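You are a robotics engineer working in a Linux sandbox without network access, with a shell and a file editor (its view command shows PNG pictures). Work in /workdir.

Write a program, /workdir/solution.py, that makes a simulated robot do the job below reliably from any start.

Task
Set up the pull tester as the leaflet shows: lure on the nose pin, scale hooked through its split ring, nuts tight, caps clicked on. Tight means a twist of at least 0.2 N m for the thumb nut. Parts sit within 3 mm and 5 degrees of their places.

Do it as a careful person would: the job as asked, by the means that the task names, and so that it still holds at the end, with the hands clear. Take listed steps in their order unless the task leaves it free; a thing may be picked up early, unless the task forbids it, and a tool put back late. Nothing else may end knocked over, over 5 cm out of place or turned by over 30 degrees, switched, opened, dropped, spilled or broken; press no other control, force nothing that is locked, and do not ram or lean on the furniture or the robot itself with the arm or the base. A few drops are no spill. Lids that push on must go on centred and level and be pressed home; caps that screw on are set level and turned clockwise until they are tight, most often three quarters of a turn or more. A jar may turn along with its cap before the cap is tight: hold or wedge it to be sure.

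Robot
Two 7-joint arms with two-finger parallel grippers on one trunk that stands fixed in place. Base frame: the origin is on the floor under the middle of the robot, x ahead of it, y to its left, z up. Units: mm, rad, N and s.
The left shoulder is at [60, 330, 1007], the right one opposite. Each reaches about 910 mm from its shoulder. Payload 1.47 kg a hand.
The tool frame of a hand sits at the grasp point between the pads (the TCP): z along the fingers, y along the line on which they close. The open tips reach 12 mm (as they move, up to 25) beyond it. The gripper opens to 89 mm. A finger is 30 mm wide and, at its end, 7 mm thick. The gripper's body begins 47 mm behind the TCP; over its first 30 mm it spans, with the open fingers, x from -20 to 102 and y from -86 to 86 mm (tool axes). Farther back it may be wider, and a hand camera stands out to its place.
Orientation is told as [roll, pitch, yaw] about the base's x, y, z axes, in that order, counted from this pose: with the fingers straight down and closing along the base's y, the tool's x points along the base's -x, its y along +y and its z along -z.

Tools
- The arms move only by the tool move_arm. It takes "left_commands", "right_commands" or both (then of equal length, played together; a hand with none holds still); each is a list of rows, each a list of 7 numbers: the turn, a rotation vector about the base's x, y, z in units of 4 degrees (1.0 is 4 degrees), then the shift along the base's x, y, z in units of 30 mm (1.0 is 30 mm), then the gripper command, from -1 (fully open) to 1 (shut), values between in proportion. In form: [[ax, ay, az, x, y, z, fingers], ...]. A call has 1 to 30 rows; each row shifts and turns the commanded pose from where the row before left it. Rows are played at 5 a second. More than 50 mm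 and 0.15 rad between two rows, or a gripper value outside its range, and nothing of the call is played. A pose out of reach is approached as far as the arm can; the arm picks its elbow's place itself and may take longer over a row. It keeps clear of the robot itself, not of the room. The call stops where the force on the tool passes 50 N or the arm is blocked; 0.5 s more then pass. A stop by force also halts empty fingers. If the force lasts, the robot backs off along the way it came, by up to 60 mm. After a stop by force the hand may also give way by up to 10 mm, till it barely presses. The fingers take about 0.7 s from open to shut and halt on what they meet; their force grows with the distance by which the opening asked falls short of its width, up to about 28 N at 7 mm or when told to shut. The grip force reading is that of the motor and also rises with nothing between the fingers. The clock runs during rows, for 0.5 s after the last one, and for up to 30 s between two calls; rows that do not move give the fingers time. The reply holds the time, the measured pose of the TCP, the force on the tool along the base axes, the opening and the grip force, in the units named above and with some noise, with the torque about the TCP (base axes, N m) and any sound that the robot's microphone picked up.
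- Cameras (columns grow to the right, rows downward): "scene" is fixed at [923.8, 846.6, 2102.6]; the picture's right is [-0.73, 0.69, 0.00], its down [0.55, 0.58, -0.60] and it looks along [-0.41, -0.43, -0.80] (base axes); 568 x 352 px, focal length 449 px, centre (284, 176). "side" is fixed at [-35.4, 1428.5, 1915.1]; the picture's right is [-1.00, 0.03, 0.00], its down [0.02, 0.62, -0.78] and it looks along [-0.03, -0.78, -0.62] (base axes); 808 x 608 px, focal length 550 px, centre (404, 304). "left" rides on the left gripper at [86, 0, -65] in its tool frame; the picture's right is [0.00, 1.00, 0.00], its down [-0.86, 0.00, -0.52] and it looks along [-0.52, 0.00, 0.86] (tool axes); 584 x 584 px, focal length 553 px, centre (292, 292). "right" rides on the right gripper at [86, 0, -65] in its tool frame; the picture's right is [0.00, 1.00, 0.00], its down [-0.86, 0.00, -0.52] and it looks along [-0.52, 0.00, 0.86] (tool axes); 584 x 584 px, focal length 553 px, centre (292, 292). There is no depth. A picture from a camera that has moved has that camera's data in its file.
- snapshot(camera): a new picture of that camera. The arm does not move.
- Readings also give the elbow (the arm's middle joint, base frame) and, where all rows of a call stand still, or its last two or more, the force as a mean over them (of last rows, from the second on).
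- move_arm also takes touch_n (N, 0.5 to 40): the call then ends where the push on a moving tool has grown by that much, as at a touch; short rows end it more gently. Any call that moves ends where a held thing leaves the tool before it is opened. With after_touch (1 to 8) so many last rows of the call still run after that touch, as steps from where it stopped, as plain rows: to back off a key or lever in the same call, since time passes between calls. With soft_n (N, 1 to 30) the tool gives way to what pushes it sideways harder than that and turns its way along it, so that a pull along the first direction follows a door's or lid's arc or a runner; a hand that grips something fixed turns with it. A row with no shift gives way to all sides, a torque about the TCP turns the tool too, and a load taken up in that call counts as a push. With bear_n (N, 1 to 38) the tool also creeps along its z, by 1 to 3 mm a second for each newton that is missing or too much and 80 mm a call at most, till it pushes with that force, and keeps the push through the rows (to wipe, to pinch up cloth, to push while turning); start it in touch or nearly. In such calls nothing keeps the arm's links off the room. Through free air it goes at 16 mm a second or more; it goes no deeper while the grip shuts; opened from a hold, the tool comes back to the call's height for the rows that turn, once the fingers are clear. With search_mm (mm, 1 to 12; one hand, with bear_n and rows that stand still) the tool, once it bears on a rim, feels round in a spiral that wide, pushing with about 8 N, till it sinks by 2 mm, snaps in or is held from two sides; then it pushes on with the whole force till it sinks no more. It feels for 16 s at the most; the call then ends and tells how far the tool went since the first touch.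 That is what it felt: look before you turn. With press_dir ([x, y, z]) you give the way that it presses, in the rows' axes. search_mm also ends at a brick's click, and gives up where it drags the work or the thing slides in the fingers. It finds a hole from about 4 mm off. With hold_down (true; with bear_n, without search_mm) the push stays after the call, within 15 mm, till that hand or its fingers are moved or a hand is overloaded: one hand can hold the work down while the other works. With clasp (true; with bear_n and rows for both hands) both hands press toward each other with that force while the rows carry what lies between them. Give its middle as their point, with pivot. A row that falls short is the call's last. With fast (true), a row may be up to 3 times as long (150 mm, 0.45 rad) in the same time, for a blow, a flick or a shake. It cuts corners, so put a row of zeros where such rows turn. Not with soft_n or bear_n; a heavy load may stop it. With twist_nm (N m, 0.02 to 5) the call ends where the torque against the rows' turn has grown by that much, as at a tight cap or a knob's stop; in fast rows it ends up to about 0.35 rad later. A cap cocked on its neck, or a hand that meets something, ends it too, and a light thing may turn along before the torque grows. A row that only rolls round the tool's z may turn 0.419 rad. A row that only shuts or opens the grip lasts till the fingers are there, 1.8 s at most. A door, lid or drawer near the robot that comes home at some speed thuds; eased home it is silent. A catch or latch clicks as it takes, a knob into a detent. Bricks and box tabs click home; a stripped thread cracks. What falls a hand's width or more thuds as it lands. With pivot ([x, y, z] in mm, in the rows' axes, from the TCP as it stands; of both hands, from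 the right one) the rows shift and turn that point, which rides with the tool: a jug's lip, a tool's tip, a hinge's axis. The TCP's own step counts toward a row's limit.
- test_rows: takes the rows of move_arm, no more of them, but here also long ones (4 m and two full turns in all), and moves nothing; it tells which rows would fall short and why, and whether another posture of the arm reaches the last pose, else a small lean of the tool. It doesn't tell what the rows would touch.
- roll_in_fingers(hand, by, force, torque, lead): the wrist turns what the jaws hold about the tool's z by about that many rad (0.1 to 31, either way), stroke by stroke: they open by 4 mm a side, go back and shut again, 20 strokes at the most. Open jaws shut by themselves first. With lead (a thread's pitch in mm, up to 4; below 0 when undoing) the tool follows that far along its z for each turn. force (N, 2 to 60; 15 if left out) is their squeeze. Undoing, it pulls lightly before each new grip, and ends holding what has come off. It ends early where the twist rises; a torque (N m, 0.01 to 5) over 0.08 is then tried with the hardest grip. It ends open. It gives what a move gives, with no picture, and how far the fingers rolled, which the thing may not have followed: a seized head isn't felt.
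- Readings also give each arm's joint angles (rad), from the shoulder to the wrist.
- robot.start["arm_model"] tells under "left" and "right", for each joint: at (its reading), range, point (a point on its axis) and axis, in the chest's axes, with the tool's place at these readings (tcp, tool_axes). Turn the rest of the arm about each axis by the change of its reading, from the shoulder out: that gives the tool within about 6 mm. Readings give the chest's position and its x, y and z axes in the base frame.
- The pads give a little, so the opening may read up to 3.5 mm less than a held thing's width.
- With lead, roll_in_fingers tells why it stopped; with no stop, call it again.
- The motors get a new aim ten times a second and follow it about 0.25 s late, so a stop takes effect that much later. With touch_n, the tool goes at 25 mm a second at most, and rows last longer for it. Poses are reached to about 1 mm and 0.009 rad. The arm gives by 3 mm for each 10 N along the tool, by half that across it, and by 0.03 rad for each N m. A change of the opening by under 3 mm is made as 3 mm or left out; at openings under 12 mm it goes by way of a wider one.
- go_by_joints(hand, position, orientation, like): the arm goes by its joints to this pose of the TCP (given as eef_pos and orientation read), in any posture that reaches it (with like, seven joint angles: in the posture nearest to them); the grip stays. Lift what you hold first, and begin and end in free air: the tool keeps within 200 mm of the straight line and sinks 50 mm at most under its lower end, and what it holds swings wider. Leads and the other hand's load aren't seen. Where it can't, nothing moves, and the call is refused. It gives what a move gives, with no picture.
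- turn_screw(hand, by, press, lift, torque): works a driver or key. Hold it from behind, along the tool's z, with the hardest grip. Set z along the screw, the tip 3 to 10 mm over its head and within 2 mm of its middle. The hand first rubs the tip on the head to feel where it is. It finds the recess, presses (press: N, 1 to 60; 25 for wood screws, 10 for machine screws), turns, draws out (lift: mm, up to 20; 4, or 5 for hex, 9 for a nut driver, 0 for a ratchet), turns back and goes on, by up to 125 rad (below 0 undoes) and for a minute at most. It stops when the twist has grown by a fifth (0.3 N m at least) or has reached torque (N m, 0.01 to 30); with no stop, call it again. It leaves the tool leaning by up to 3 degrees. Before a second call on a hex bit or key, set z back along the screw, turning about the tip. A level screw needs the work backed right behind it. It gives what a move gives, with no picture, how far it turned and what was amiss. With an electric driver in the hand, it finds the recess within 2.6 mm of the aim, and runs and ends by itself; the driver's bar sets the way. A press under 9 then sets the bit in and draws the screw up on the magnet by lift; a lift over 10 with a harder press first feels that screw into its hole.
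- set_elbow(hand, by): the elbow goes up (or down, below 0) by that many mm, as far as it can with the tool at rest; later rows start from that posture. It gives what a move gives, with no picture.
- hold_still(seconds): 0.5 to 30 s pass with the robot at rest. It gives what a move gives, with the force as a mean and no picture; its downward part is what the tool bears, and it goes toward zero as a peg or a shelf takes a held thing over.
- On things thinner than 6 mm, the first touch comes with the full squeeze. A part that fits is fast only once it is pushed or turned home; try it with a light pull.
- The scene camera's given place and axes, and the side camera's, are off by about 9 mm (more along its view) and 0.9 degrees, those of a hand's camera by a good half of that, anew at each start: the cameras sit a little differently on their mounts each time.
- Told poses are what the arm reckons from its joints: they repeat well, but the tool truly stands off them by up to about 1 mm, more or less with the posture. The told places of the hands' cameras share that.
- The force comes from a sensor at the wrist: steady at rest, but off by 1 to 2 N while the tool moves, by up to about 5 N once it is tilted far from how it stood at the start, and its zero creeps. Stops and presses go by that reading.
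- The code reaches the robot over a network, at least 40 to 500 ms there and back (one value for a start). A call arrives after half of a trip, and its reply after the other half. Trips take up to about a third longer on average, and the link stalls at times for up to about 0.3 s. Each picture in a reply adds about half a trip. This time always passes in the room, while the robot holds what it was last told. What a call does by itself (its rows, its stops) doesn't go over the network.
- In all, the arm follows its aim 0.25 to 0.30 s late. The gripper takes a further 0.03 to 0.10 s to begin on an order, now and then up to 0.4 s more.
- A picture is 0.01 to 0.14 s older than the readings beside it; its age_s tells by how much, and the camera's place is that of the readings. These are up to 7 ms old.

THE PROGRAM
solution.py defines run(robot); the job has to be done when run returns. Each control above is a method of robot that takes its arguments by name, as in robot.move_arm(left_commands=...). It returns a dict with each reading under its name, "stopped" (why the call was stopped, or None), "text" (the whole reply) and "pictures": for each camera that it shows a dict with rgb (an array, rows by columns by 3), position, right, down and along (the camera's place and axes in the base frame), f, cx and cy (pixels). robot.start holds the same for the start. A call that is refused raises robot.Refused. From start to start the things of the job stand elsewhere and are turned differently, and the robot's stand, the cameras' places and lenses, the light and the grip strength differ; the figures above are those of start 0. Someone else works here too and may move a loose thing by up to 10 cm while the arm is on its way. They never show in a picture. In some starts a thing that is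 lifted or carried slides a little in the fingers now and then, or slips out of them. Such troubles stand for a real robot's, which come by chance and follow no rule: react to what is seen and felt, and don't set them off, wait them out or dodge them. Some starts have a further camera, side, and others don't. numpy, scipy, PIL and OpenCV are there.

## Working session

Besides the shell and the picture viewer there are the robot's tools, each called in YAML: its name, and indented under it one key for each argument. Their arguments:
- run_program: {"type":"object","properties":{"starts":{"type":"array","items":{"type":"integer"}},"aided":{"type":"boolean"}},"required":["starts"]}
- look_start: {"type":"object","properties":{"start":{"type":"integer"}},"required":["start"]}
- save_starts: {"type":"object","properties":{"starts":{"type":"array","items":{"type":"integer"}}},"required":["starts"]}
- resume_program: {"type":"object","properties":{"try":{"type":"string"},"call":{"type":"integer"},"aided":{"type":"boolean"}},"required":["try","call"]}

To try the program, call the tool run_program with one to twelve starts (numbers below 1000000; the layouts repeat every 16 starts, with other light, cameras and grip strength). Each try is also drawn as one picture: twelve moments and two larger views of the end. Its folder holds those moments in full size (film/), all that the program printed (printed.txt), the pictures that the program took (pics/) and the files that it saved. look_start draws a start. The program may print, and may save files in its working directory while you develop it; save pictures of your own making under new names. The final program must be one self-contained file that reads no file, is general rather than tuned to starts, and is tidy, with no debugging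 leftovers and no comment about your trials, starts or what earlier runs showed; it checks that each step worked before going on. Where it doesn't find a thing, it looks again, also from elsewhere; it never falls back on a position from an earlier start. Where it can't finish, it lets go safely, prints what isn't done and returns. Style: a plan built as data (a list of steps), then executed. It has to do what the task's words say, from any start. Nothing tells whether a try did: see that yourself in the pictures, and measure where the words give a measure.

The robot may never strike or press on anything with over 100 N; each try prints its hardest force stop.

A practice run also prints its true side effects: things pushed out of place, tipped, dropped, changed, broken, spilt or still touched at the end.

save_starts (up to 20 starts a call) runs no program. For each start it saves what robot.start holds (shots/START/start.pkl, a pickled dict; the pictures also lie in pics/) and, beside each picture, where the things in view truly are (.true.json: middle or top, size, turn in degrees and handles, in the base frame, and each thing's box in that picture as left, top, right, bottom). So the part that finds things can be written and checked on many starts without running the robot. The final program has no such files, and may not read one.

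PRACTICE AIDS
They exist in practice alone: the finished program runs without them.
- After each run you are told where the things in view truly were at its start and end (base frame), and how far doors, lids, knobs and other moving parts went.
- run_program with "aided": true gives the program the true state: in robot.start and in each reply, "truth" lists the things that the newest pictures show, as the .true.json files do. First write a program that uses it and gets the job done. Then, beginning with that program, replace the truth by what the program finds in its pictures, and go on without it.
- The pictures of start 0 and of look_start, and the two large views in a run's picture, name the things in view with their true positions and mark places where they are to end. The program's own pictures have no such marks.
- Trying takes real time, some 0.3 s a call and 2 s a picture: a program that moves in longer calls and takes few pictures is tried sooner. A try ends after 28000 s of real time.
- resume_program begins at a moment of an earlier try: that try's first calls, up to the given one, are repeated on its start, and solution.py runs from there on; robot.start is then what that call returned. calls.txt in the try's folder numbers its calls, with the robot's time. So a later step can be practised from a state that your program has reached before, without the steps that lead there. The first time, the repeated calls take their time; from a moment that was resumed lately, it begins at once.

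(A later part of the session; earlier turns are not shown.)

```bash
cd /workdir; cut -c1-170 runs/014_start35/mylog.txt | grep -v "load slid" | head -150
```

```text
0 0s 2c cwd /workdir/runs/014_start35 [379.2, 98.0, 1061.0]
54 83s 54c found cradle [755. 276. 756.] 2.0/0.74
54 83s 54c found scale [ 780. -290.  770.] 1.2/0.69
54 83s 54c found lever [ 636. -281.  757.] 1.0/0.65
54 83s 54c found bridge [563. 203. 761.] 1.7/0.70
54 83s 54c found lure [533.  85. 749.] 1.0/0.63
54 83s 54c found guard [ 620. -155.  781.] 1.3/0.64
54 83s 54c found post [ 536. -218.  770.] 1.2/0.67
54 83s 54c found post [ 762. -292.  762.] 1.4/0.47
54 83s 54c found thumb nut [677. 275. 759.] 1.2/0.74
54 83s 54c found thumb nut [596.  36. 759.] 1.3/0.69
54 83s 54c found peg cap [ 880. -298.  748.] 1.7/0.72
54 83s 54c found pivot cap [626.  -8. 758.] 1.8/0.44
54 83s 54c lens [array([-1.6, -3.3, 13.9, -7.6, -0. ,  8.5, -0. , -0.1,  0.3]), array([-1.8,  0.4, -0.2,  7.6,  0.2, -4.9,  0. ,  0.1, -0.2])] bed [755.25  -6.53 764.35] 
54 83s 54c  ===== cradle
60 120s 56c  refit cradle at [755.2 275.4 758.5] tilt 0.0 /0 err [0.2 0.4 0.5] dyaw -0 moved 0.5
60 120s 57c  carry left w 56 lean 10>10 tip [-0.2  0.   7. ] last
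64 127s 57c  confirm False [ 0.1 -0.  -0. ]
64 127s 57c  SETBACK the cradle is no longer where it was
73 138s 60c  refit cradle at [741.7 226.3 758.6] tilt 0.0 /0 err [0.7 0.3 0.6] dyaw 0 moved 50.9
79 146s 62c  refit cradle at [741.7 226.2 758.5] tilt 0.0 /0 err [0.7 0.2 0.5] dyaw 0 moved 0.1
79 146s 63c  carry left w 56 lean 10>10 tip [0.2 0.  7. ] last
91 168s 64c  bed moved [-0.37 -0.16  0.03 -0.2 ] now [754.87  -6.94 764.45]
104 186s 68c  refit cradle at [755.3 100.1 772.3] tilt 0.2 /0 err [0.3 0.1 0.3] dyaw -0 moved 0.7
104 186s 68c  sits? off [ 0.1 -0.1 -0.5] [-0.1 -0.1 -0.3]
104 186s 68c  ===== lure
110 195s 70c  refit lure at [531.6  73.5 749.7] tilt 0.4 /0 err [-0.4  0.5  0.7] dyaw 0 moved 0.7
110 195s 70c  carry left w 27.6 lean -10>-10 tip [ 0.  23.1 -0.3] last
135 238s 74c  bed moved [0.15 0.39 0.22 0.15] now [755.29  -6.65 764.66]
135 238s 77c  refit lure at [756.1  96.8 785.5] tilt 2.4 /0 err [0.1 0.8 0.5] dyaw 0 moved 0.8
135 238s 77c  sits? off [ 0.7 -0.9 -0. ] [ 0.5 -2.3  0.2]
135 238s 77c  ===== bridge
141 248s 81c  refit bridge at [563.4 203.1 759.5] tilt 9.0 /9 err [ 0.4  0.1 -0.5] dyaw -0 moved 0.6
141 248s 82c  carry left w 21.8 lean -1>-10 tip [ 0.   0.  22.1] last
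166 293s 87c  refit bridge at [755.6 100.  789.2] tilt 0.2 /0 err [0.6 0.  0.2] dyaw -0 moved 0.2
166 293s 87c  sits? off [ 0.3 -0.4 -0.4] [-0.1  0.2 -0.2]
166 293s 87c  ===== far nut
174 305s 90c  refit thumb nut at [596.3  36.1 757.3] tilt 0.0 /0 err [0.3 0.1 0.3] dyaw 0 moved 0.2
174 305s 91c  carry left w 25.5 lean 20>20 tip [-5.6  0.   8. ] last
178 319s 92c  SETBACK the hand met something on its way
187 331s 95c  refit thumb nut at [596.4  36.2 757.2] tilt 0.0 /0 err [0.4 0.2 0.2] dyaw 0 moved 0.2
187 331s 96c  carry left w 25.5 lean 20>20 tip [-5.6  0.   8. ] last
213 371s 100c  bed moved [ 0.09  0.26  0.11 -0.23] now [755.31  -6.64 764.34]
213 371s 101c  refit thumb nut at [787.3 100.3 815.7] tilt 0.1 /0 err [0.3 0.3 0.7] dyaw 0 moved 0.5
213 371s 101c  sits? off [ 0.1 -0.1  6.4] [ 0.  -0.1  0. ]
213 371s 103c  strokes left lean 20 span 90 tip [-5.6  0.   8. ]
318 575s 104c  stroke 0.21 0.27 True
322 583s 104c  stroke 0.42 1.57 False
326 592s 104c  stroke 0.42 1.57 False
330 600s 104c  stroke 0.42 1.58 False
345 616s 104c  test 0.28
354 627s 107c  refit thumb nut at [787.3 100.4 809.4] tilt 0.9 /0 err [0.3 0.4 0.4] dyaw 0 moved 6.3
354 627s 107c  sits? off [-0.1  0.2 -0.1] [-0.8 -0.3 -0. ]
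354 627s 107c  ===== near nut
360 636s 110c  refit thumb nut at [677.3 275.2 757.3] tilt 0.0 /0 err [0.3 0.2 0.3] dyaw 0 moved 0.4
360 636s 112c  carry left w 25.5 lean -10>-10 tip [5.4 0.  7. ] last
385 677s 117c  refit thumb nut at [723.2 100.2 815.5] tilt 0.1 /0 err [0.2 0.2 0.5] dyaw 0 moved 0.6
385 677s 117c  sits? off [-0.1 -0.   5.9] [-0.1  0.  -0. ]
385 677s 118c  strokes left lean 0 span 285 tip [0.  0.  2.4]
422 773s 119c  stroke 0.21 3.08 True
426 788s 119c  stroke 0.42 4.97 False
441 804s 119c  test 0.31
450 815s 122c  refit thumb nut at [723.5 100.3 809.6] tilt 0.4 /0 err [0.5 0.3 0.6] dyaw 0 moved 5.9
450 815s 122c  sits? off [-0.1 -0.  -0.2] [-0.3  0.3  0. ]
450 815s 122c  ===== lever
456 825s 125c  refit lever at [ 644.9 -273.4  771.5] tilt 0.0 /0 err [-0.1 -0.4  0.5] dyaw -0 moved 0.6
456 825s 127c  carry right w 19.7 lean 10>10 tip [5.3 0.  5.3] last
470 858s 130c  bed moved [-0.83  0.1  -0.03  0.08] now [754.72  -6.54 764.74]
473 880s 130c    > the right tool went since the first touch: [1.6, 0.5, -0.4]
475 881s 131c  bed moved [ 1.15 -0.06 -0.2  -0.13] now [755.86  -6.6  764.54]
484 894s 133c  bed moved [-0.18 -0.15 -0.1   0.27] now [755.68  -6.74 764.44]
484 894s 135c  refit lever at [ 730.2 -138.9  784.9] tilt 0.6 /0 err [ 0.2  0.1 -0.1] dyaw -0 moved 1.5
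484 894s 136c  sits? off [ 0.2 -1.1 -0.6] [-0.4  0.5  0.9]
484 894s 136c  ===== pivot cap
491 905s 138c  bed moved [ 0.14 -0.4   0.14 -0.19] now [755.82  -7.14 764.58]
491 905s 142c  refit pivot cap at [624.8  -4.9 758.4] tilt 0.0 /0 err [ 88.8 100.1  10.4] dyaw 0 BAD moved 2.5
491 905s 144c  carry right w 19 lean 20>20 tip [-9.8  0.   9.4] last
503 934s 146c  bed moved [-0.3   0.64  0.07  0.06] now [755.52  -6.5  764.65]
506 944s 146c    > the right tool went since the first touch: [0.3, 5.3, -9.9] / stopped in row 3 (right hand): it sank and bears again, or is held from two sides; the co
515 958s 147c    > the right tool went since the first touch: [1.1, 5.3, -10.0] / stopped in row 3 (right hand): it sank and bears again, or is held from two sides; the c
522 970s 148c    > the right tool went since the first touch: [0.2, 4.2, -10.0] / stopped in row 3 (right hand): it sank and bears again, or is held from two sides; the c
525 972s 148c  SETBACK the pivot cap does not go into its place
540 999s 151c  bed moved [ 0.01 -0.84  0.07 -0.05] now [755.78  -7.18 764.77]
540 999s 154c  refit pivot cap at [627.3 -15.1 758.3] tilt 0.0 /0 err [91.3 89.9 10.3] dyaw 0 BAD moved 10.7
540 999s 155c  carry right w 19 lean 20>20 tip [-5.1  0.   7.7] last
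544 1009s 156c  confirm False [-0.1  0.   0. ]
544 1009s 156c  SETBACK the pivot cap is no longer where it was
554 1022s 160c  refit pivot cap at [626.4 -12.  760.4] tilt 10.2 /0 err [90.4 93.  12.4] dyaw 0 BAD moved 3.7
554 1022s 162c  carry right w 19 lean 10>20 tip [11.   0.   6.1] last
567 1051s 164c  bed moved [-0.1   0.86 -0.02 -0.02] now [755.9   -6.35 764.6 ]
570 1072s 164c    > the right tool went since the first touch: [5.1, -1.8, 0.6]
579 1096s 165c    > the right tool went since the first touch: [1.6, -4.1, -0.1]
584 1100s 165c  SETBACK the pivot cap does not go into its place
600 1124s 171c  refit pivot cap at [625.3 -13.9 761.5] tilt 14.1 /0 err [89.3 91.1 13.5] dyaw 0 BAD moved 2.3
600 1124s 172c  carry right w 19 lean 6>20 tip [5.1 0.  7.7] last
616 1171s 173c    > the right tool went since the first touch: [3.5, -4.4, 0.1]
625 1180s 174c    > the right tool went since the first touch: [-0.8, -1.1, -6.6] / stopped in row 3 (right hand): it sank and bears again, or is held from two sides; the
632 1194s 175c    > the right tool went since the first touch: [-4.2, 0.2, -7.6] / stopped in row 3 (right hand): it sank and bears again, or is held from two sides; the 
635 1196s 175c  SETBACK the pivot cap does not go into its place
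651 1222s 180c  refit pivot cap at [624.4 -26.4 760.2] tilt 85.3 /0 err [88.4 78.6 12.2] dyaw 0 BAD moved 12.7
651 1222s 190c  carry left w 19 lean -6>54 tip [ 4.6  0.  16.3] via [528. -92. 744.] tilt 26
661 1255s 191c  REFUSED go_by_joints it found no way there; nothing moved
667 1273s 191c  SETBACK something lies where the pivot cap was to be set down
669 1278s 192c  REFUSED go_by_joints it found no way there; nothing moved
684 1309s 196c  refit pivot cap at [622.3 -26.2 758.3] tilt 0.0 /0 err [86.3 78.8 10.3] dyaw 0 BAD moved 3.6
684 1309s 197c  carry right w 19 lean 20>20 tip [5.1 0.  7.7] last
690 1324s 198c  confirm True [ 0.2  1.1 -0.5]
694 1330s 198c  SETBACK the fingers did not close on the pivot cap
696 1334s 198c  FAILED pivot cap dev: too many setbacks
696 1334s 198c  ===== scale
703 1344s 200c  bed moved [ 0.08  0.79 -0.14 -0.14] now [756.49  -5.71 764.57]
703 1344s 200c  refit scale at [ 781.1 -284.6  765.9] tilt 0.1 /0 err [ 0.1  0.4 -0.1] dyaw 0 moved 0.9
703 1344s 202c  carry right w 28 lean 31>30 tip [ 0.  25.4  4.7] last
715 1366s 204c  bed moved [-0.73 -0.39 -0.06  0.11] now [755.77  -6.11 764.51]
734 1392s 208c  refit scale at [756.8 -52.  787.7] tilt 0.0 /0 err [-0.2 -0.  -0.3] dyaw -0 moved 2.5
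734 1392s 208c  sits? off [0.5 0.7 0.8] [ 0.   0.  -0.2]
734 1392s 208c  ===== peg cap
740 1400s 210c  refit peg cap at [ 880.4 -297.5  748. ] tilt 0.0 /0 err [ 0.4  0.5 -0. ] dyaw 0 moved 0.4
740 1400s 210c  FORGOT post at [ 765.7 -292.5  751.3] tilt 111.0 /0 err [229.7 -74.5 -18.7] dyaw -154 BAD
740 1400s 212c  found post at [ 758.4 -203.3  777.9] tilt 67.3 /0 err [ 134.4 -176.3   -2.1] dyaw -140 BAD 0.6/0.46
740 1400s 213c  carry right w 19 lean 40>40 tip [ 2.3  0.  12.1] last
758 1433s 215c    > heard: snap / stopped in row 8 (right hand): the force on the tool changed by as much as was asked; the commanded pose now lies on the row's line, as 
767 1444s 218c  refit peg cap at [ 757.2 -137.   804.3] tilt 1.2 /0 err [0.2 0.  0.3] dyaw 0 moved 0.7
767 1444s 218c  FORGOT post at [ 758.4 -203.3  777.9] tilt 67.3 /0 err [ 134.4 -176.3   -2.1] dyaw -140 BAD
767 1444s 219c  found post at [608.7  -3.5 758.3] tilt 90.0 /0 err [-15.3  23.5 -21.7] dyaw 137 BAD 1.4/0.66
767 1444s 219c  sits? off [0.4 0.6 0.9] [-1.1 -0.5  0. ]
767 1444s 219c  ===== left post
773 1454s 223c  refit post at [624.5 -26.6 779.9] tilt 0.1 /0 err [ 0.5  0.4 -0.1] dyaw -1 moved 35.4
773 1454s 225c  carry left w 15.8 lean 10>10 tip [ 2.2  0.  21.4] last
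800 1500s 229c  bed moved [-0.37 -0.06 -0.13 -0.19] now [756.36  -6.41 764.29]
800 1500s 231c  refit post at [720.6  52.6 793.8] tilt 0.1 /0 err [ 0.6 -0.4 -0.2] dyaw 1 moved 0.5
800 1500s 231c  FORGOT pivot cap at [622.5 -25.1 757.8] tilt 0.1 /0 err [86.5 79.9  9.8] dyaw 0 BAD
800 1500s 233c  found pivot cap at [736.7 -45.3 803.7] tilt 50.0 /0 err [200.7  59.7  55.7] dyaw 0 BAD 0.3/0.36
800 1500s 233c  sits? off [ 0.4 -0.2 -0.5] [ 0.1 -0.   0.4]
800 1500s 233c  ===== right post
806 1510s 236c  refit post at [ 536.3 -217.9  770. ] tilt 0.1 /0 err [ 0.3  0.1 -0. ] dyaw 0 moved 0.4
806 1510s 236c  carry right w 15.8 lean 10>10 tip [ 0.   0.  50.2] last
833 1556s 243c  refit post at [720.4 -22.1 794.1] tilt 0.1 /0 err [ 0.4 -0.1  0.1] dyaw -1 moved 0.5
833 1556s 243c  FORGOT pivot cap at [736.7 -45.3 803.7] tilt 50.0 /0 err [200.7  59.7  55.7] dyaw 0 BAD
833 1556s 246c  found pivot cap at [742.5  76.8 795. ] tilt 84.3 /0 err [206.5 181.8  47. ] dyaw 0 BAD 0.5/0.37
833 1556s 246c  sits? off [-0.  -0.1 -0.3] [ 0.1 -0.1 -0.8]
833 1556s 246c  ===== guard
839 1569s 248c  bed moved [ 0.97 -0.06 -0.06  0.09] now [757.3   -6.66 764.29]
839 1569s 249c  refit guard at [ 621.  -154.7  780.5] tilt 0.1 /0 err [-0.   0.3 -0.5] dyaw 0 moved 0.7
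839 1569s 250c  carry left w 3.7 lean 20>20 tip [ 0.  -6.8 39.4] last
853 1594s 253c  bed moved [-1.75  0.3  -0.05  0.04] now [755.55  -6.37 764.24]
858 1605s 253c  bed moved [ 0.8  -0.13  0.04 -0.17] now [756.36  -6.5  764.28]
867 1617s 255c  refit guard at [720.1  16.6 808.8] tilt 0.0 /0 err [ 0.1  0.6 -0.2] dyaw 0 moved 1.5
867 1617s 256c  sits? off [-0.3  1.  -0.7] [-0.  -0.  -0.4]
867 1617s 256c  ===== lever
```

```bash
cd /workdir; for s in 36 39 46; do echo "#### $s"; cut -c1-150 runs/014_start$s/mylog.txt | grep -v "load slid" | grep -v "bed moved" | awk -v s=$s '{ if (s==36) { if (NR<15 || f) print; if ($0 ~ /===== left post/) f=1 } else if (s==39) { if (NR<15) print; if ($0 ~ /===== far nut/) f=1; if (f && c++<50) print } }' | head -75; done
```

```text
#### 36
0 0s 1c cwd /workdir/runs/014_start36 [413.3, 489.9, 1029.3]
54 100s 46c found cradle [705. 376. 756.] 1.9/0.73
54 100s 46c found scale [ 789. -260.  754.] 1.4/0.65
54 100s 46c found lever [480.  84. 747.] 1.4/0.58
54 100s 46c found bridge [621. 486. 754.] 1.9/0.71
54 100s 46c found lure [512. 393. 749.] 1.2/0.54
54 100s 46c found guard [570. -55. 781.] 1.1/0.56
54 100s 46c found post [576.  90. 780.] 1.9/0.64
54 100s 46c found post [487. 200. 770.] 1.4/0.61
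54 100s 46c found thumb nut [607. 401. 759.] 1.2/0.73
54 100s 46c found thumb nut [759. 312. 759.] 0.8/0.81
54 100s 46c found peg cap [501. -43. 748.] 1.7/0.72
54 100s 46c found pivot cap [614. -93. 758.] 2.0/0.69
54 100s 46c lens [array([ 7.6,  1. , -7.3, -1.7,  2.4, -1.8,  0.3,  0.2,  0.3]), array([  2.4,   1.1,  -4.4, -13.7,  -3.6,  -3.3,  -0.3,  -0.2,  -0.3]
510 1074s 174c  refit post at [575.7  90.3 779.9] tilt 0.1 /0 err [ 0.7  0.3 -0.1] dyaw 1 moved 0.5
510 1074s 176c  carry left w 15.8 lean -0>-0 tip [ 0. -0. 20.] last
537 1129s 184c  refit post at [670.4 153.8 794.2] tilt 1.9 /0 err [0.4 1.8 0.2] dyaw 89 BAD moved 1.8
537 1129s 184c  sits? off [ 0.9  0.8 -0.5] [ 0.1 -2.1 88.7]
537 1129s 185c  carry left w 15.8 lean 2>0 tip [ 0. -0. 20.] last
542 1141s 186c  confirm True [ 0.2 -1.8 -0.2]
553 1173s 187c    > the left tool went since the first touch: [-1.8, 0.0, 0.3] / stopped in row 3 (left hand): it sank and bears again, or is held fro
565 1190s 194c  refit post at [669.8 152.6 794.1] tilt 0.1 /0 err [0.8 0.6 0.1] dyaw -1 moved 1.6
565 1190s 194c  sits? off [-0.1  0.1 -0.5] [  0.1  -0.1 -91. ]
565 1190s 194c  carry left w 15.8 lean 0>-0 tip [ 0. -0. 20.] last
591 1242s 201c  refit post at [670.4 153.5 794. ] tilt 1.8 /0 err [ 1.4  1.5 -0. ] dyaw 90 BAD moved 1.4
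591 1242s 202c  sits? off [ 0.8  0.6 -0.7] [-0.1 -2.  90. ]
591 1242s 202c  carry left w 15.8 lean 2>0 tip [ 0. -0. 20.] last
596 1253s 203c  confirm True [ 0.3 -1.5 -0.2]
607 1294s 204c    > the left tool went since the first touch: [-1.1, -0.4, -0.1]
619 1311s 209c  refit post at [670.  152.5 794.3] tilt 0.0 /0 err [0.  0.5 0.3] dyaw -1 moved 1.3
619 1311s 209c  sits? off [ 0.3 -0.1 -0.4] [  0.    0.  -90.6]
619 1311s 209c  carry left w 15.8 lean 0>-0 tip [ 0. -0. 20.] last
645 1362s 215c  refit post at [669.3 153.2 794.2] tilt 0.1 /0 err [0.3 0.2 0.2] dyaw 1 moved 0.4
645 1362s 215c  sits? off [-0.2 -0.  -0.4] [0.  0.1 0.6]
645 1362s 215c  ===== right post
652 1373s 218c  refit post at [486.1 200.3 769.9] tilt 0.1 /0 err [ 0.1  0.3 -0.1] dyaw 1 moved 0.7
652 1373s 218c  carry left w 15.8 lean 0>0 tip [ 0. -0. 28.] last
677 1424s 225c  refit post at [670.2  77.9 794.3] tilt 180.0 /0 err [ 0.2 -0.1  0.3] dyaw 89 BAD moved 0.6
677 1424s 225c  sits? off [ 0.3  0.  -0.3] [-126.3  128.2   -0.1]
677 1424s 231c  carry left w 15.8 lean -30>60 tip [ 9.5  0.  17.6] via [580.  90. 758.] tilt 90
682 1444s 232c  confirm True [-0.2  0.5 -0.5]
686 1454s 232c  REFUSED go_by_joints it found no way there; nothing moved
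702 1489s 236c  refit post at [579.5  60.3 757.7] tilt 90.0 /90 err [ 0.5  0.3 -0.3] dyaw 0 moved 0.6
702 1489s 236c  carry left w 15.8 lean -40>50 tip [ 0.  -7.6 43.3] last
727 1541s 242c  refit post at [669.9  78.2 794.2] tilt 180.0 /0 err [0.9 0.2 0.2] dyaw 88 BAD moved 0.5
727 1541s 243c  sits? off [-0.   0.3 -0.3] [-126.6  128.    -0.1]
727 1541s 250c  carry left w 15.8 lean -30>60 tip [ 9.5  0.  17.6] via [580.  90. 758.] tilt 90
735 1569s 251c  REFUSED go_by_joints it found no way there; nothing moved
751 1604s 256c  refit post at [580.3  59.9 757.6] tilt 90.0 /90 err [ 0.3 -0.1 -0.4] dyaw 0 moved 0.6
751 1604s 257c  carry left w 15.8 lean -40>50 tip [ 0.  -7.6 43.3] last
776 1656s 265c  refit post at [670.   78.3 794.2] tilt 179.9 /0 err [-0.   0.3  0.2] dyaw 90 BAD moved 0.7
776 1656s 265c  sits? off [ 0.1  0.1 -0.3] [-127.   127.5   -0.1]
776 1656s 273c  carry left w 15.8 lean -30>60 tip [ 9.5  0.  17.6] via [580.  90. 758.] tilt 90
784 1687s 275c  REFUSED go_by_joints it found no way there; nothing moved
800 1722s 278c  refit post at [579.9  60.2 757.8] tilt 90.0 /90 err [-0.1  0.2 -0.2] dyaw 0 moved 0.3
800 1722s 279c  carry left w 15.8 lean -40>50 tip [ 0.  -7.6 43.3] last
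825 1772s 286c  refit post at [670.1  78.  794.2] tilt 0.1 /0 err [ 1.1 -0.   0.2] dyaw 89 BAD moved 0.5
825 1772s 286c  sits? off [ 0.2 -0.  -0.3] [-0.1 -0.  89.1]
825 1772s 287c  carry left w 15.8 lean -0>0 tip [ 0. -0. 28.] last
850 1820s 293c  refit post at [669.   78.1 794.1] tilt 1.9 /0 err [0.  0.1 0.1] dyaw 178 BAD moved 0.6
850 1820s 294c  sits? off [-0.9  0.3 -0.5] [-1.8 -0.9 87.6]
850 1820s 294c  carry left w 15.8 lean -2>0 tip [ 0. -0. 28.] last
876 1871s 301c  refit post at [669.2  77.7 793.8] tilt 1.3 /0 err [ 0.2 -0.3 -0.2] dyaw -91 BAD moved 0.9
876 1871s 301c  sits? off [-0.7 -0.4 -0.7] [-0.6 -1.4 88.8]
876 1871s 301c  carry left w 15.8 lean 10>10 tip [-0.8  0.  29.3] last
881 1886s 302c  confirm True [-0.1  1.  -0.2]
902 1924s 306c  refit post at [670.2  78.7 794.2] tilt 0.0 /0 err [0.2 0.7 0.2] dyaw -1 moved 0.6
902 1924s 306c  sits? off [ 0.4  0.5 -0.4] [-0.   0.  89.2]
902 1924s 307c  carry left w 15.8 lean 0>0 tip [ 0. -0. 28.] last
917 1972s 308c    > the left tool went since the first touch: [-2.1, -1.4, -1.5]
928 1987s 312c  refit post at [670.2  78.  794.3] tilt 0.0 /0 err [0.2 0.  0.3] dyaw 90 BAD moved 1.2
928 1987s 312c  sits? off [ 0.3  0.1 -0.4] [-0.  -0.  90.1]
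928 1987s 312c  carry left w 15.8 lean -0>0 tip [ 0. -0. 28.] last
954 2035s 319c  refit post at [670.   77.9 794.2] tilt 0.1 /0 err [ 1.  -0.1  0.2] dyaw 179 BAD moved 0.5
954 2035s 319c  sits? off [-0.  -0.1 -0.4] [-0.1 -0.  89.1]
#### 39
0 0s 2c cwd /workdir/runs/014_start39 [414.9, 204.2, 1058.9]
54 85s 50c found cradle [705. 325. 756.] 2.0/0.75
54 85s 50c found scale [ 683. -333.  758.] 1.7/0.73
54 85s 50c found lever [ 485. -284.  752.] 1.6/0.63
54 85s 50c found bridge [586. 185. 764.] 1.8/0.76
54 85s 50c found lure [553. 296. 758.] 1.2/0.69
54 85s 50c found guard [ 570. -105.  781.] 1.2/0.61
54 85s 50c found post [575.  40. 780.] 1.9/0.69
54 85s 50c found post [ 571. -198.  780.] 2.0/0.70
54 85s 50c found thumb nut [631. 383. 749.] 1.4/0.81
54 85s 50c found thumb nut [508. 118. 749.] 1.6/0.69
54 85s 50c found peg cap [ 471. -197.  747.] 1.8/0.76
54 85s 50c found pivot cap [ 477. -118.  747.] 1.4/0.78
54 85s 50c lens [array([ 3.9, -2.3, 12.6, -1.9,  3.7, -4. , -0.1,  0.4, -0.3]), array([ 5.7,  2.3,  5.4, -0.8, -3.8,  1.1,  0.1, -0.4,  0.4])] bed [70
149 264s 75c  ===== far nut
156 273s 77c  refit thumb nut at [509.1 117.7 746.7] tilt 0.0 /0 err [ 0.1 -0.3 -0.3] dyaw 0 moved 0.5
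156 273s 79c  carry left w 25.5 lean -10>-10 tip [5.4 0.  7. ] last
182 318s 84c  refit thumb nut at [737.4 149.5 815. ] tilt 0.5 /0 err [ 0.4 -0.5  0. ] dyaw 0 moved 0.4
182 318s 84c  sits? off [ 0.2 -0.   5.9] [-0.  -0.5 -0. ]
182 318s 85c  strokes left lean 0 span 270 tip [-10.    0.    5.9]
224 419s 86c  stroke 0.21 0.49 True
228 428s 86c  stroke 0.42 2.80 True
229 429s 86c  SETBACK the fingers did not close on the nut
238 442s 90c  refit thumb nut at [741.2 169.9 809.4] tilt 1.0 /0 err [-0.8 -0.1  0.4] dyaw 0 moved 21.6
238 442s 92c  carry left w 25.5 lean 11>10 tip [0.5 0.  6.1] last
246 458s 92c    > stopped in row 6 (left hand): the held thing left the tool; the commanded pose is now the measured one
246 458s 92c  SETBACK the thumb nut slipped out of the fingers
255 469s 95c  refit thumb nut at [738.9 170.2 809.1] tilt 1.4 /0 err [-0.1 -0.8  0.1] dyaw 0 moved 41.9
255 469s 96c  carry left w 25.5 lean 11>10 tip [0.5 0.  6.1] last
263 484s 97c    > stopped in row 7 (left hand): the held thing left the tool; the commanded pose is now the measured one
263 484s 97c  SETBACK the thumb nut slipped out of the fingers
272 494s 100c  refit thumb nut at [735.4 171.  809.3] tilt 1.6 /0 err [ 0.4 -1.   0.3] dyaw 0 moved 43.8
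272 494s 101c  carry left w 25.5 lean -12>-10 tip [-0.5  0.   6.1] last
276 504s 102c  confirm True [-0.5  0.5 -0.5]
280 511s 102c    > stopped in row 7 (left hand): the held thing left the tool; the commanded pose is now the measured one
280 511s 102c  SETBACK the thumb nut slipped out of the fingers
289 522s 108c  refit thumb nut at [731.4 172.7 809.4] tilt 1.7 /0 err [-0.6  0.7  0.4] dyaw 0 moved 46.7
295 532s 110c  refit thumb nut at [731.4 172.6 809.8] tilt 1.1 /0 err [-0.6  0.6  0.8] dyaw 0 moved 0.4
295 532s 111c  carry left w 25.5 lean 10>10 tip [-0.5  0.   6.1] last
299 542s 112c  confirm True [ 0.7 -0.3 -0.5]
303 549s 112c    > stopped in row 6 (left hand): the held thing left the tool; the commanded pose is now the measured one
303 549s 112c  SETBACK the thumb nut slipped out of the fingers
312 560s 115c  refit thumb nut at [728.4 172.6 808.8] tilt 1.2 /0 err [ 0.4 -0.4 -0.2] dyaw 0 moved 41.6
312 560s 116c  carry left w 25.5 lean -11>-10 tip [-4.4  0.   5.3] last
320 577s 117c    > stopped in row 7 (left hand): the held thing left the tool; the commanded pose is now the measured one
320 577s 117c  SETBACK the thumb nut slipped out of the fingers
329 587s 123c  refit thumb nut at [725.6 169.8 802.2] tilt 18.0 /0 err [ 1.6 -4.2 -6.8] dyaw 0 BAD moved 49.6
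335 598s 128c  refit thumb nut at [725.4 170.9 803.3] tilt 7.7 /0 err [ 1.4 -3.1 -5.7] dyaw 0 BAD moved 1.4
335 598s 129c  carry left w 25.5 lean -5>-10 tip [10.3  0.   7.9] last
341 615s 130c  SETBACK the fingers did not get round the thumb nut
350 625s 136c  refit thumb nut at [723.8 173.7 809.1] tilt 1.1 /0 err [-0.2 -0.3  0.1] dyaw 0 moved 6.7
350 625s 137c  carry left w 25.5 lean 9>10 tip [-10.3   0.    7.9] last
358 644s 137c    > stopped in row 7 (left hand): the held thing left the tool; the commanded pose is now the measured one
358 644s 137c  SETBACK the thumb nut slipped out of the fingers
367 655s 145c  refit thumb nut at [716.9 170.6 801.4] tilt 13.9 /0 err [-3.1 -4.4 -7.6] dyaw 0 BAD moved 52.4
373 667s 153c  refit thumb nut at [719.2 171.8 803.4] tilt 3.5 /0 err [-0.8 -3.2 -5.6] dyaw 0 BAD moved 3.1
373 667s 154c  carry left w 25.5 lean -13>-10 tip [4.4 0.  5.3] last
379 685s 155c  SETBACK the fingers did not get round the thumb nut
388 695s 162c  refit thumb nut at [719.1 175.  809.3] tilt 0.9 /0 err [-0.9  0.   0.3] dyaw 0 moved 6.9
388 695s 163c  carry left w 25.5 lean 9>10 tip [-5.4  0.   7. ] last
396 714s 164c    > stopped in row 6 (left hand): the held thing left the tool; the commanded pose is now the measured one
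396 714s 164c  SETBACK the thumb nut slipped out of the fingers
405 725s 170c  refit thumb nut at [714.9 171.9 803. ] tilt 11.6 /0 err [-2.1 -3.1 -6. ] dyaw 0 BAD moved 41.9
405 725s 171c  carry left w 25.5 lean -19>-10 tip [-4.9  0.   7.7] last
#### 46
```

```bash
cd /workdir; awk '$1>=216 && $1<=247' runs/014_start39/mycalls.txt | cut -c1-260; grep -n "bed moved" runs/014_start39/mylog.txt | head -12; grep -h "test \|stroke " runs/01[34]_*/mylog.txt | awk '{$1="";$2="";$3=""; print}' | tr '\n' ';' | cut -c1-3000
```

```text
216 404.2 mo l n16  [742.5, 140.2, 831.9] [-0.002, -0.002, -1.035] F[0.2, 0.2, 0.3] M[-0.03, 0.03, -0.01] w34.9 0.0 
217 405.5 mo l n1  [742.3, 140.0, 832.2] [-0.001, -0.002, -1.045] F[-0.4, 0.3, 0.4] M[-0.1, 0.01, 0.01] w24.8 27.7 
218 409.3 mo l n16 {'twist_nm': 0.21} [746.3, 154.4, 831.9] [0.002, 0.0, 0.537] F[1.7, 0.6, 0.2] M[-0.03, -0.03, 0.06] w24.8 28.0 
219 410.4 mo l n1  [746.2, 154.5, 834.0] [-0.002, 0.007, 0.527] F[-0.1, 0.8, 0.5] M[-0.12, 0.0, -0.01] w34.0 0.1 
220 414.2 mo l n16  [742.2, 141.1, 831.6] [-0.003, 0.0, -1.04] F[0.0, 0.8, -0.1] M[-0.12, 0.0, -0.02] w34.0 0.2 
221 415.3 mo l n1  [742.1, 140.8, 831.8] [-0.004, 0.0, -1.044] F[-0.2, 0.7, 0.7] M[-0.12, 0.06, -0.02] w26.0 27.9 
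222 416.5 mo l n16 {'twist_nm': 0.21} [737.3, 139.1, 831.8] [0.004, -0.003, -1.538] F[0.5, 1.5, -0.1] M[-0.15, 0.13, -0.17] w24.8 27.8 stopped in row 3 (left hand): the torque grew by the amount asked; the commanded pose is now the measured one
223 417.6 mo l n1  [737.3, 139.0, 831.9] [0.01, 0.002, -1.527] F[-0.1, 1.0, 0.3] M[-0.14, -0.01, 0.0] w34.0 0.0 
224 418.6 mo l n2  [742.1, 139.8, 833.1] [-0.001, -0.002, -1.047] F[-0.2, 0.4, 0.2] M[-0.07, -0.01, -0.01] w34.0 0.0 
225 419.7 mo l n1  [742.4, 140.1, 833.3] [-0.002, -0.001, -1.049] F[1.3, 0.7, 0.4] M[-0.09, 0.02, 0.03] w25.6 27.3 
226 423.9 mo l n16 {'twist_nm': 0.42} [724.3, 156.3, 832.5] [0.003, -0.018, 2.438] F[-2.3, 1.4, 1.9] M[-0.07, 0.03, 0.0] w0.0 21.6 stopped in row 10 (left hand): the held thing left the tool; the commanded pose is now the measured one
227 425.2 mo l n1  [721.3, 153.1, 828.5] [0.012, -0.026, 2.433] F[-7.3, -1.2, -1.5] M[-0.1, 0.21, -0.05] w34.9 0.1 
228 427.8 mo l n10  [746.2, 133.3, 837.9] [-0.016, -0.003, -1.049] F[3.5, -10.9, -1.5] M[-0.39, -0.04, -0.19] w34.4 0.0 
229 429.1 mo l n1  [747.3, 141.7, 838.4] [-0.006, 0.003, -1.038] F[2.2, -1.1, 1.2] M[-0.16, -0.02, -0.03] w0.0 20.3 
230 430.3 mo l n1  [746.5, 144.0, 836.6] [-0.009, 0.012, -1.039] F[0.9, 0.3, 0.6] M[-0.14, -0.03, -0.02] w35.3 0.0 
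231 432.8 mo l n8  [737.3, 146.1, 880.2] [-0.01, 0.012, -1.039] F[0.1, 0.4, 0.1] M[-0.06, 0.03, 0.0] w34.9 0.1 
232 434.4 mo l n1  [737.4, 146.0, 880.4] [-0.01, 0.012, -1.039] F[0.1, 0.6, 0.4] M[-0.09, 0.02, -0.01] w88.8 0.2 
233 436.7 go l n0  [711.1, 151.3, 926.3] [0.241, 0.152, -1.532] F[-0.1, 0.4, 0.7] M[-0.08, 0.02, -0.02] w88.8 0.0 
234 437.5 mo l n1  [711.2, 151.2, 926.3] [0.241, 0.15, -1.531] F[-0.2, 0.2, 0.5] M[-0.04, -0.01, -0.01] w88.8 0.0 
236 440.7 go l n0  [697.1, 103.5, 911.8] [-0.51, 0.483, 2.885] F[-0.3, -0.5, 0.5] M[0.02, 0.02, 0.01] w88.8 0.1 
237 441.5 mo l n1  [697.1, 103.6, 911.8] [-0.508, 0.485, 2.888] F[-0.4, -0.6, 0.5] M[0.05, 0.01, 0.01] w88.8 0.1 
239 448.6 go l n0  [740.5, 173.6, 883.4] [0.009, 0.187, 1.902] F[0.0, 1.1, 0.3] M[-0.15, 0.01, -0.01] w88.8 0.0 
240 449.5 mo l n1  [740.4, 173.6, 883.1] [0.009, 0.187, 1.902] F[-0.2, 1.3, 0.0] M[-0.19, -0.02, -0.01] w88.8 0.0 
241 450.9 mo l n1 {'touch_n': 6} [740.1, 173.3, 864.3] [0.018, 0.19, 1.904] F[0.0, 1.1, 0.8] M[-0.14, 0.01, -0.01] w88.8 0.1 
243 452.6 mo l n1  [740.2, 173.5, 864.4] [0.018, 0.19, 1.904] F[0.0, 1.0, 0.4] M[-0.13, 0.01, -0.01] w34.9 0.0 
244 455.3 mo l n10 {'touch_n': 5} [741.3, 173.6, 832.9] [0.009, 0.185, 1.902] F[-0.2, 1.1, 0.4] M[-0.15, 0.0, -0.01] w34.9 0.1 
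245 456.3 mo l n1  [740.3, 173.4, 832.8] [0.01, 0.185, 1.904] F[0.9, 1.1, 0.5] M[-0.12, 0.05, 0.04] w25.6 27.4 
246 458.1 mo l n7  [742.8, 172.9, 874.2] [0.003, 0.191, 1.902] F[0.0, 0.4, 0.9] M[-0.03, 0.0, -0.02] w0.0 23.1 stopped in row 6 (left hand): the held thing left the tool; the commanded pose is now the measured one
247 459.4 mo l n1  [742.6, 173.3, 874.3] [0.005, 0.194, 1.903] F[0.0, 0.7, 0.1] M[-0.1, 0.02, -0.01] w34.9 0.0 
19:78 153s 55c  bed moved [-0.55  0.18  0.07 -0.44] now [704.05  42.93 764.09]
21:87 165s 57c  bed moved [ 0.87 -0.2   0.05  0.31] now [704.92  42.72 764.13]
27:105 198s 63c  bed moved [-0.44 -0.17  0.06 -0.16] now [704.49  42.56 764.19]
50:238 442s 89c  bed moved [ 2.77 -1.    0.26 -0.01] now [708.13  41.45 764.41]
55:255 469s 94c  bed moved [ 0.27  0.25 -0.02  0.64] now [708.4   41.7  764.38]
60:272 494s 99c  bed moved [-2.49  0.1  -0.03  0.39] now [705.91  41.77 764.35]
66:289 522s 104c  bed moved [-2.35  0.68  0.01 -0.07] now [703.55  42.4  764.36]
73:312 560s 114c  bed moved [-0.8   0.24 -0.15  1.5 ] now [702.63  42.69 764.28]
78:329 587s 119c  bed moved [-3.02  0.12  0.11 -0.99] now [699.61  42.66 764.4 ]
83:350 625s 132c  bed moved [-1.7  -0.08 -0.11  1.19] now [698.07  42.6  764.29]
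89:373 667s 147c  bed moved [ 0.2   0.56 -0.19  0.79] now [697.95  43.65 764.12]
93:388 695s 158c  bed moved [-1.02  0.41  0.    0.71] now [696.9   44.   764.12]
   stroke 0.21 2.81 True;   stroke 0.42 4.97 False;   test 0.26;   stroke 0.21 0.39 True;   stroke 0.42 4.72 False;   test 0.27;   stroke 0.21 0.40 True;   stroke 0.42 1.57 False;   stroke 0.42 1.57 False;   stroke 0.42 1.57 False;   test 0.35;   stroke 0.21 0.81 True;   stroke 0.42 4.70 False;   test 0.33;   stroke 0.21 1.38 True;   stroke 0.42 1.84 False;   stroke 0.42 1.83 False;   test 0.32;   stroke 0.21 0.35 True;   stroke 0.42 4.71 False;   test 0.29;   stroke 0.21 0.27 True;   stroke 0.42 1.57 False;   stroke 0.42 1.57 False;   stroke 0.42 1.58 False;   test 0.28;   stroke 0.21 3.08 True;   stroke 0.42 4.97 False;   test 0.31;   stroke 0.21 3.22 True;   stroke 0.42 4.97 False;   test 0.23;   stroke 0.21 0.43 True;   stroke 0.42 4.71 False;   test 0.27;   stroke 0.21 0.49 True;   stroke 0.42 2.80 True;   stroke 0.21 0.88 True;   stroke 0.42 2.35 False;   stroke 0.42 2.35 False;   test 0.29;   stroke 0.21 0.64 True;   stroke 0.42 4.70 False;   test 0.27;   stroke 0.21 3.12 True;   stroke 0.42 4.98 False;   test 0.23;   stroke 0.21 0.62 True;   stroke 0.42 4.70 False;   test 0.29;
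```

```bash
cd /workdir; cut -c1-150 runs/014_start46/mylog.txt | grep -v "load slid" | grep -v "bed moved" | head -150
```

```text
0 0s 2c cwd /workdir/runs/014_start46 [364.4, 143.1, 1088.2]
54 102s 52c found cradle [704. 326. 756.] 2.0/0.67
54 102s 52c found scale [ 681. -334.  759.] 1.5/0.74
54 102s 52c found lever [ 529. -283.  757.] 1.4/0.54
54 102s 52c found bridge [552. 182. 765.] 1.9/0.65
54 102s 52c found lure [500. 334. 751.] 1.0/0.47
54 102s 52c found guard [ 570. -104.  781.] 1.3/0.57
54 102s 52c found post [607. -31. 780.] 2.0/0.66
54 102s 52c found post [575.  41. 780.] 1.9/0.61
54 102s 52c found thumb nut [569. 415. 749.] 1.5/0.67
54 102s 52c found thumb nut [616.  92. 759.] 1.4/0.64
54 102s 52c found peg cap [ 794. -161.  749.] 0.6/0.76
54 102s 52c lens [array([-1.1, -5.2, -5.6, -4.2,  0.4, -2.8, -0.2,  0.7,  0.5]), array([  0.2,   3.9, -12.3,  -4.4,  -0.8,   5.8,   0.2,  -0.7,  -0.5]
54 102s 52c  ===== cradle
54 102s 52c  SWEEP ['pivot cap']
80 174s 61c  found pivot cap [653. 104. 780.] 1.3/0.51
88 193s 64c  refit cradle at [704.5 325.6 758.3] tilt 0.1 /0 err [-0.5  0.6  0.3] dyaw 0 moved 0.5
88 193s 64c  carry left w 56 lean -0>-0 tip [0.  0.  4.5] last
113 245s 70c  refit cradle at [704.3 150.2 772.6] tilt 0.3 /0 err [0.3 0.2 0.6] dyaw 0 moved 0.9
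113 245s 70c  FORGOT pivot cap at [652.3 103.7 779.9] tilt 96.7 /90 err [175.3 229.7  30.9] dyaw 0 BAD
113 245s 73c  found pivot cap at [652.  104.5 775.1] tilt 78.3 /90 err [175.  230.5  26.1] dyaw 0 BAD 0.5/0.25
113 245s 73c  sits? off [-0.5 -0.6 -0.3] [-0.3 -0.   0. ]
113 245s 73c  ===== lure
120 259s 76c  refit lure at [507.1 324.1 752.4] tilt 11.0 /15 err [0.1 0.1 0.4] dyaw -0 moved 1.4
120 259s 77c  carry left w 27.6 lean 11>10 tip [ 0.  23.3 -1. ] last
146 315s 81c  refit lure at [704.8 146.8 785.4] tilt 2.2 /0 err [-0.2  0.8  0.4] dyaw 0 moved 0.9
146 315s 82c  FORGOT pivot cap at [652.  104.5 775.1] tilt 78.3 /90 err [175.  230.5  26.1] dyaw 0 BAD
146 315s 83c  sits? off [-0.1 -1.1 -0.3] [-0.  -2.2  0.4]
146 315s 83c  ===== bridge
146 315s 83c  SWEEP ['pivot cap']
172 362s 94c  found pivot cap [653. 104. 782.] 1.3/0.48
178 377s 97c  refit bridge at [551.3 181.4 763.6] tilt 0.1 /0 err [-0.7  0.4  0.6] dyaw 0 moved 0.9
178 377s 98c  carry left w 21.8 lean -0>-0 tip [ 0.   0.  21.2] last
184 392s 100c  confirm True [0.7 0.2 0.1]
205 430s 105c  refit bridge at [704.4 151.3 789.5] tilt 1.0 /0 err [0.4 1.3 0.5] dyaw -0 moved 0.9
205 430s 105c  FORGOT pivot cap at [652.3 103.9 781.7] tilt 96.0 /90 err [175.3 229.9  32.7] dyaw 0 BAD
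205 430s 107c  found pivot cap at [578.8  43.6 761. ] tilt 118.3 /90 err [101.8 169.6  12. ] dyaw 0 BAD -0.5/0.63
205 430s 107c  sits? off [-0.5  0.4 -0.1] [-1.   0.1 -0.4]
205 430s 107c  ===== far nut
211 444s 111c  refit thumb nut at [616.   91.7 757.2] tilt 0.1 /0 err [-0.   0.7  0.2] dyaw 0 moved 0.3
211 444s 114c  carry left w 25.5 lean -10>-10 tip [5.4 0.  7. ] last
236 500s 120c  refit thumb nut at [737.  150.7 815.6] tilt 0.4 /0 err [0.  0.7 0.6] dyaw 0 moved 0.4
236 500s 120c  sits? off [ 0.  -0.   6.1] [ 0.2 -0.4 -0. ]
236 500s 121c  strokes left lean 0 span 285 tip [0.  0.  2.4]
273 615s 122c  stroke 0.21 3.12 True
277 629s 122c  stroke 0.42 4.98 False
292 651s 122c  test 0.23
301 666s 125c  refit thumb nut at [736.9 150.7 809.6] tilt 0.4 /0 err [-0.1  0.7  0.6] dyaw 0 moved 6.0
301 666s 125c  sits? off [-0.1  0.2 -0.2] [-0.4 -0.  -0. ]
301 666s 125c  ===== near nut
307 678s 127c  refit thumb nut at [569.8 414.6 747.2] tilt 0.0 /0 err [-0.2  0.6  0.2] dyaw 0 moved 0.3
307 678s 128c  carry left w 25.5 lean 0>0 tip [5.  0.  5.9] last
316 704s 130c    > stopped (left hand): the held thing left the tool; the commanded pose is now the measured one
316 704s 130c  SETBACK the thumb nut slipped out of the fingers
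325 718s 136c  refit thumb nut at [680.1 174.5 786.1] tilt 32.7 /30 err [0.1 0.5 0.1] dyaw 0 moved 79.6
332 733s 141c  refit thumb nut at [679.9 174.5 786.1] tilt 32.1 /30 err [-0.1  0.5  0.1] dyaw 0 moved 0.2
332 733s 143c  carry left w 25.5 lean 26>10 tip [-9.9  0.  10.3] last
357 788s 149c  refit thumb nut at [672.7 150.7 816. ] tilt 0.9 /0 err [-0.3  0.7  1. ] dyaw 0 moved 0.6
357 788s 149c  sits? off [-0.1  0.   5.9] [-0.8  0.3 -0. ]
357 788s 150c  strokes left lean 0 span 270 tip [0.  0.  2.4]
398 902s 151c  stroke 0.21 0.62 True
402 916s 151c  stroke 0.42 4.70 False
417 937s 151c  test 0.29
426 951s 155c  refit thumb nut at [672.6 150.6 809.9] tilt 0.6 /0 err [-0.4  0.6  0.9] dyaw 0 moved 6.1
426 951s 155c  sits? off [-0.1 -0.1 -0.2] [ 0.  -0.5 -0. ]
426 951s 155c  ===== lever
433 965s 160c  refit lever at [ 517.6 -287.6  770.6] tilt 8.0 /8 err [-0.4  0.4  0.6] dyaw -0 moved 1.0
433 965s 162c  carry right w 19.7 lean 8>-0 tip [-5.   0.   4.5] last
439 983s 164c  confirm True [ 0.9 -0.6 -0.1]
460 1026s 171c  refit lever at [678.7 -86.8 785.4] tilt 0.4 /0 err [-0.3  0.2  0.4] dyaw 0 moved 0.7
460 1026s 172c  sits? off [ 0.   0.4 -0.4] [ 0.3  0.3 -0.8]
460 1026s 172c  ===== pivot cap
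466 1039s 175c  LOST pivot cap [579.  43. 761.]
469 1046s 179c  LOST pivot cap [579.  43. 761.]
469 1046s 179c  SWEEP ['pivot cap']
497 1097s 192c  SWEEP ['pivot cap']
525 1147s 202c  found pivot cap [654. 143. 819.] 1.7/0.36
531 1161s 207c  refit pivot cap at [650.7 134.2 775.9] tilt 95.7 /90 err [173.7 260.2  26.9] dyaw 0 BAD moved 44.0
531 1161s 218c  carry right w 19 lean -46>50 tip [-6.5  0.  14.6] via [580. 100. 750.] tilt 0
535 1186s 219c  confirm True [ 0.6 -1.1  1. ]
539 1195s 219c  SETBACK the fingers did not close on the pivot cap
548 1211s 226c  refit pivot cap at [652.3 133.8 771.6] tilt 100.4 /90 err [175.3 259.8  22.6] dyaw 0 BAD moved 5.1
548 1211s 238c  carry right w 19 lean 61>-40 tip [-2.3  0.  12.1] via [580. 100. 750.] tilt 0
557 1249s 239c  SETBACK the fingers did not close on the pivot cap
567 1266s 244c  refit pivot cap at [652.  110.1 772.2] tilt 96.4 /90 err [175.  236.1  23.2] dyaw 0 BAD moved 24.2
567 1266s 245c  SHOVE left lean 0 [[681.0, 94.0, 804.0], [634.0, 121.0, 804.0]]
583 1305s 251c  LOST pivot cap [653. 110. 772.]
586 1313s 257c  LOST pivot cap [653. 110. 772.]
586 1313s 257c  SWEEP ['pivot cap']
612 1358s 265c  found pivot cap [653. 102. 779.] 1.6/0.44
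618 1370s 268c  LOST pivot cap [653. 102. 779.]
621 1378s 270c  LOST pivot cap [653. 102. 779.]
621 1378s 270c  SWEEP ['pivot cap']
649 1426s 279c  found pivot cap [653. 146. 779.] 1.8/0.30
655 1440s 284c  LOST pivot cap [653. 146. 779.]
658 1448s 288c  refit pivot cap at [650.4  31.  773.3] tilt 21.2 /90 err [173.4 157.   24.3] dyaw 0 BAD moved 115.4
664 1462s 292c  refit pivot cap at [650.6  32.7 771.1] tilt 111.3 /90 err [173.6 158.7  22.1] dyaw 0 BAD moved 2.3
664 1462s 293c  SETBACK no grasp fits the pivot cap where it lies
670 1474s 295c  LOST pivot cap [651.  33. 771.]
673 1480s 296c  LOST pivot cap [651.  33. 771.]
673 1480s 296c  SWEEP ['pivot cap']
701 1526s 305c  found pivot cap [652. 137. 773.] 1.6/0.31
707 1540s 309c  refit pivot cap at [652.  137.1 772.1] tilt 100.5 /90 err [175.  263.1  23.1] dyaw 0 BAD moved 1.3
707 1540s 317c  carry right w 19 lean 43>-34 tip [ 4.2  0.  16.1] via [578. 112. 754.] tilt 26
711 1561s 318c  confirm True [ 0.7  0.6 -0.9]
715 1570s 318c  SETBACK the fingers did not close on the pivot cap
724 1585s 323c  refit pivot cap at [653.  106.4 782.8] tilt 86.8 /90 err [176.  232.4  33.8] dyaw 0 BAD moved 33.2
724 1585s 324c  SHOVE left lean -9 [[683.0, 112.0, 813.0], [636.0, 85.0, 813.0]]
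740 1623s 330c  refit pivot cap at [654.2 108.3 785.2] tilt 82.5 /90 err [177.2 234.3  36.2] dyaw 0 BAD moved 3.2
740 1623s 339c  carry left w 19 lean -9>54 tip [-2.8  0.  16.7] via [580. 143. 755.] tilt 26
744 1643s 339c  confirm False [ 0.5 -0.8 -1. ]
744 1643s 339c  SETBACK the pivot cap is no longer where it was
753 1658s 344c  refit pivot cap at [670.1 117.4 785.5] tilt 83.0 /90 err [193.1 243.4  36.5] dyaw 0 BAD moved 18.5
753 1658s 354c  carry left w 19 lean 8>0 tip [2.2 0.  2. ] via [ 486. -174.  750.] tilt 90
757 1678s 355c  confirm False [-0.2 -0.4  0.5]
757 1678s 355c  SETBACK the pivot cap is no longer where it was
759 1683s 355c  FAILED pivot cap dev: too many setbacks
759 1683s 355c  ===== scale
768 1700s 359c  refit scale at [ 678.1 -330.2  754.7] tilt 9.4 /9 err [0.1 0.8 0.7] dyaw -0 moved 1.6
768 1700s 361c  carry right w 28 lean 18>10 tip [  0.  -11.    2.6] last
772 1713s 361c  confirm True [ 0.7 -0.   0.2]
793 1756s 366c  refit scale at [704.2  -2.5 788.2] tilt 0.0 /0 err [0.2 0.5 0.2] dyaw 0 moved 0.9
793 1756s 366c  sits? off [-0.5  0.2  1. ] [0.  0.  0.3]
793 1756s 366c  ===== peg cap
799 1767s 369c  refit peg cap at [ 794.7 -160.7  748.1] tilt 180.0 /180 err [-0.3  1.3  0.1] dyaw 0 moved 0.8
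799 1767s 378c  carry right w 19 lean 60>-7 tip [-7.9  0.   0. ] via [586. 107. 765.] tilt 113
823 1833s 385c  refit peg cap at [588.2 105.5 760.1] tilt 88.1 /88 err [0.2 0.5 1.1] dyaw 0 moved 9.3
823 1833s 386c  FORGOT pivot cap at [669.9 117.  785.8] tilt 84.4 /90 err [192.9 243.   36.8] dyaw 0 BAD
823 1833s 390c  carry right w 19 lean 48>-40 tip [-6.5  0.  -0.9] last
827 1849s 391c  confirm True [-0.7  0.2 -0.2]
839 1880s 393c    > the right tool went since the first touch: [0.5, 0.3, -9.9] / heard: snap / stopped in row 3 (right hand): it sank and bears again
843 1886s 394c  SWEEP ['pivot cap']
872 1932s 402c  found pivot cap [653. 103. 777.] 1.5/0.47
878 1945s 405c  refit peg cap at [705.6 -89.1 804.9] tilt 0.3 /0 err [-0.4 -0.1  0.9] dyaw 0 moved 1.2
878 1945s 405c  sits? off [ 0.6 -2.4  1.1] [-0.3  0.1 -0. ]
878 1945s 405c  ===== left post
884 1957s 408c  refit post at [574.5  40.3 780.4] tilt 0.0 /0 err [-0.5  0.3  0.4] dyaw -0 moved 0.3
884 1957s 410c  carry left w 15.8 lean -0>-0 tip [ 0. -0. 28.] last
911 2014s 416c  refit post at [669.3 103.1 793.8] tilt 1.8 /0 err [ 0.3  0.1 -0.2] dyaw 90 BAD moved 0.7
911 2014s 417c  FORGOT pivot cap at [651.  102.7 776.5] tilt 99.8 /90 err [174.  228.7  27.5] dyaw 0 BAD
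911 2014s 418c  found pivot cap at [684.1 -29.3 772.4] tilt 5.9 /90 err [207.1  96.7  23.4] dyaw 0 BAD 1.6/0.27
911 2014s 418c  sits? off [ 0.5 -0.1 -1.1] [-1.7 -1.1 90.4]
911 2014s 419c  carry left w 15.8 lean -2>0 tip [ 0.  0. 20.] last
916 2026s 419c  confirm True [-1.4 -1.6  0.2]
927 2060s 420c    > the left tool went since the first touch: [-1.8, 0.8, 0.3] / stopped in row 3 (left hand): it sank and bears again, or is held fro
938 2076s 426c  refit post at [669.6 103.6 793.7] tilt 1.7 /0 err [ 0.6  1.6 -0.3] dyaw -1 moved 1.9
938 2076s 426c  sits? off [ 0.6  0.6 -0.8] [  1.9  -0.3 -91.1]
938 2076s 426c  carry left w 15.8 lean 2>-0 tip [ 0. -0. 20.] last
956 2117s 428c  FAILED left post dev: time
956 2117s 428c  ===== right post
```

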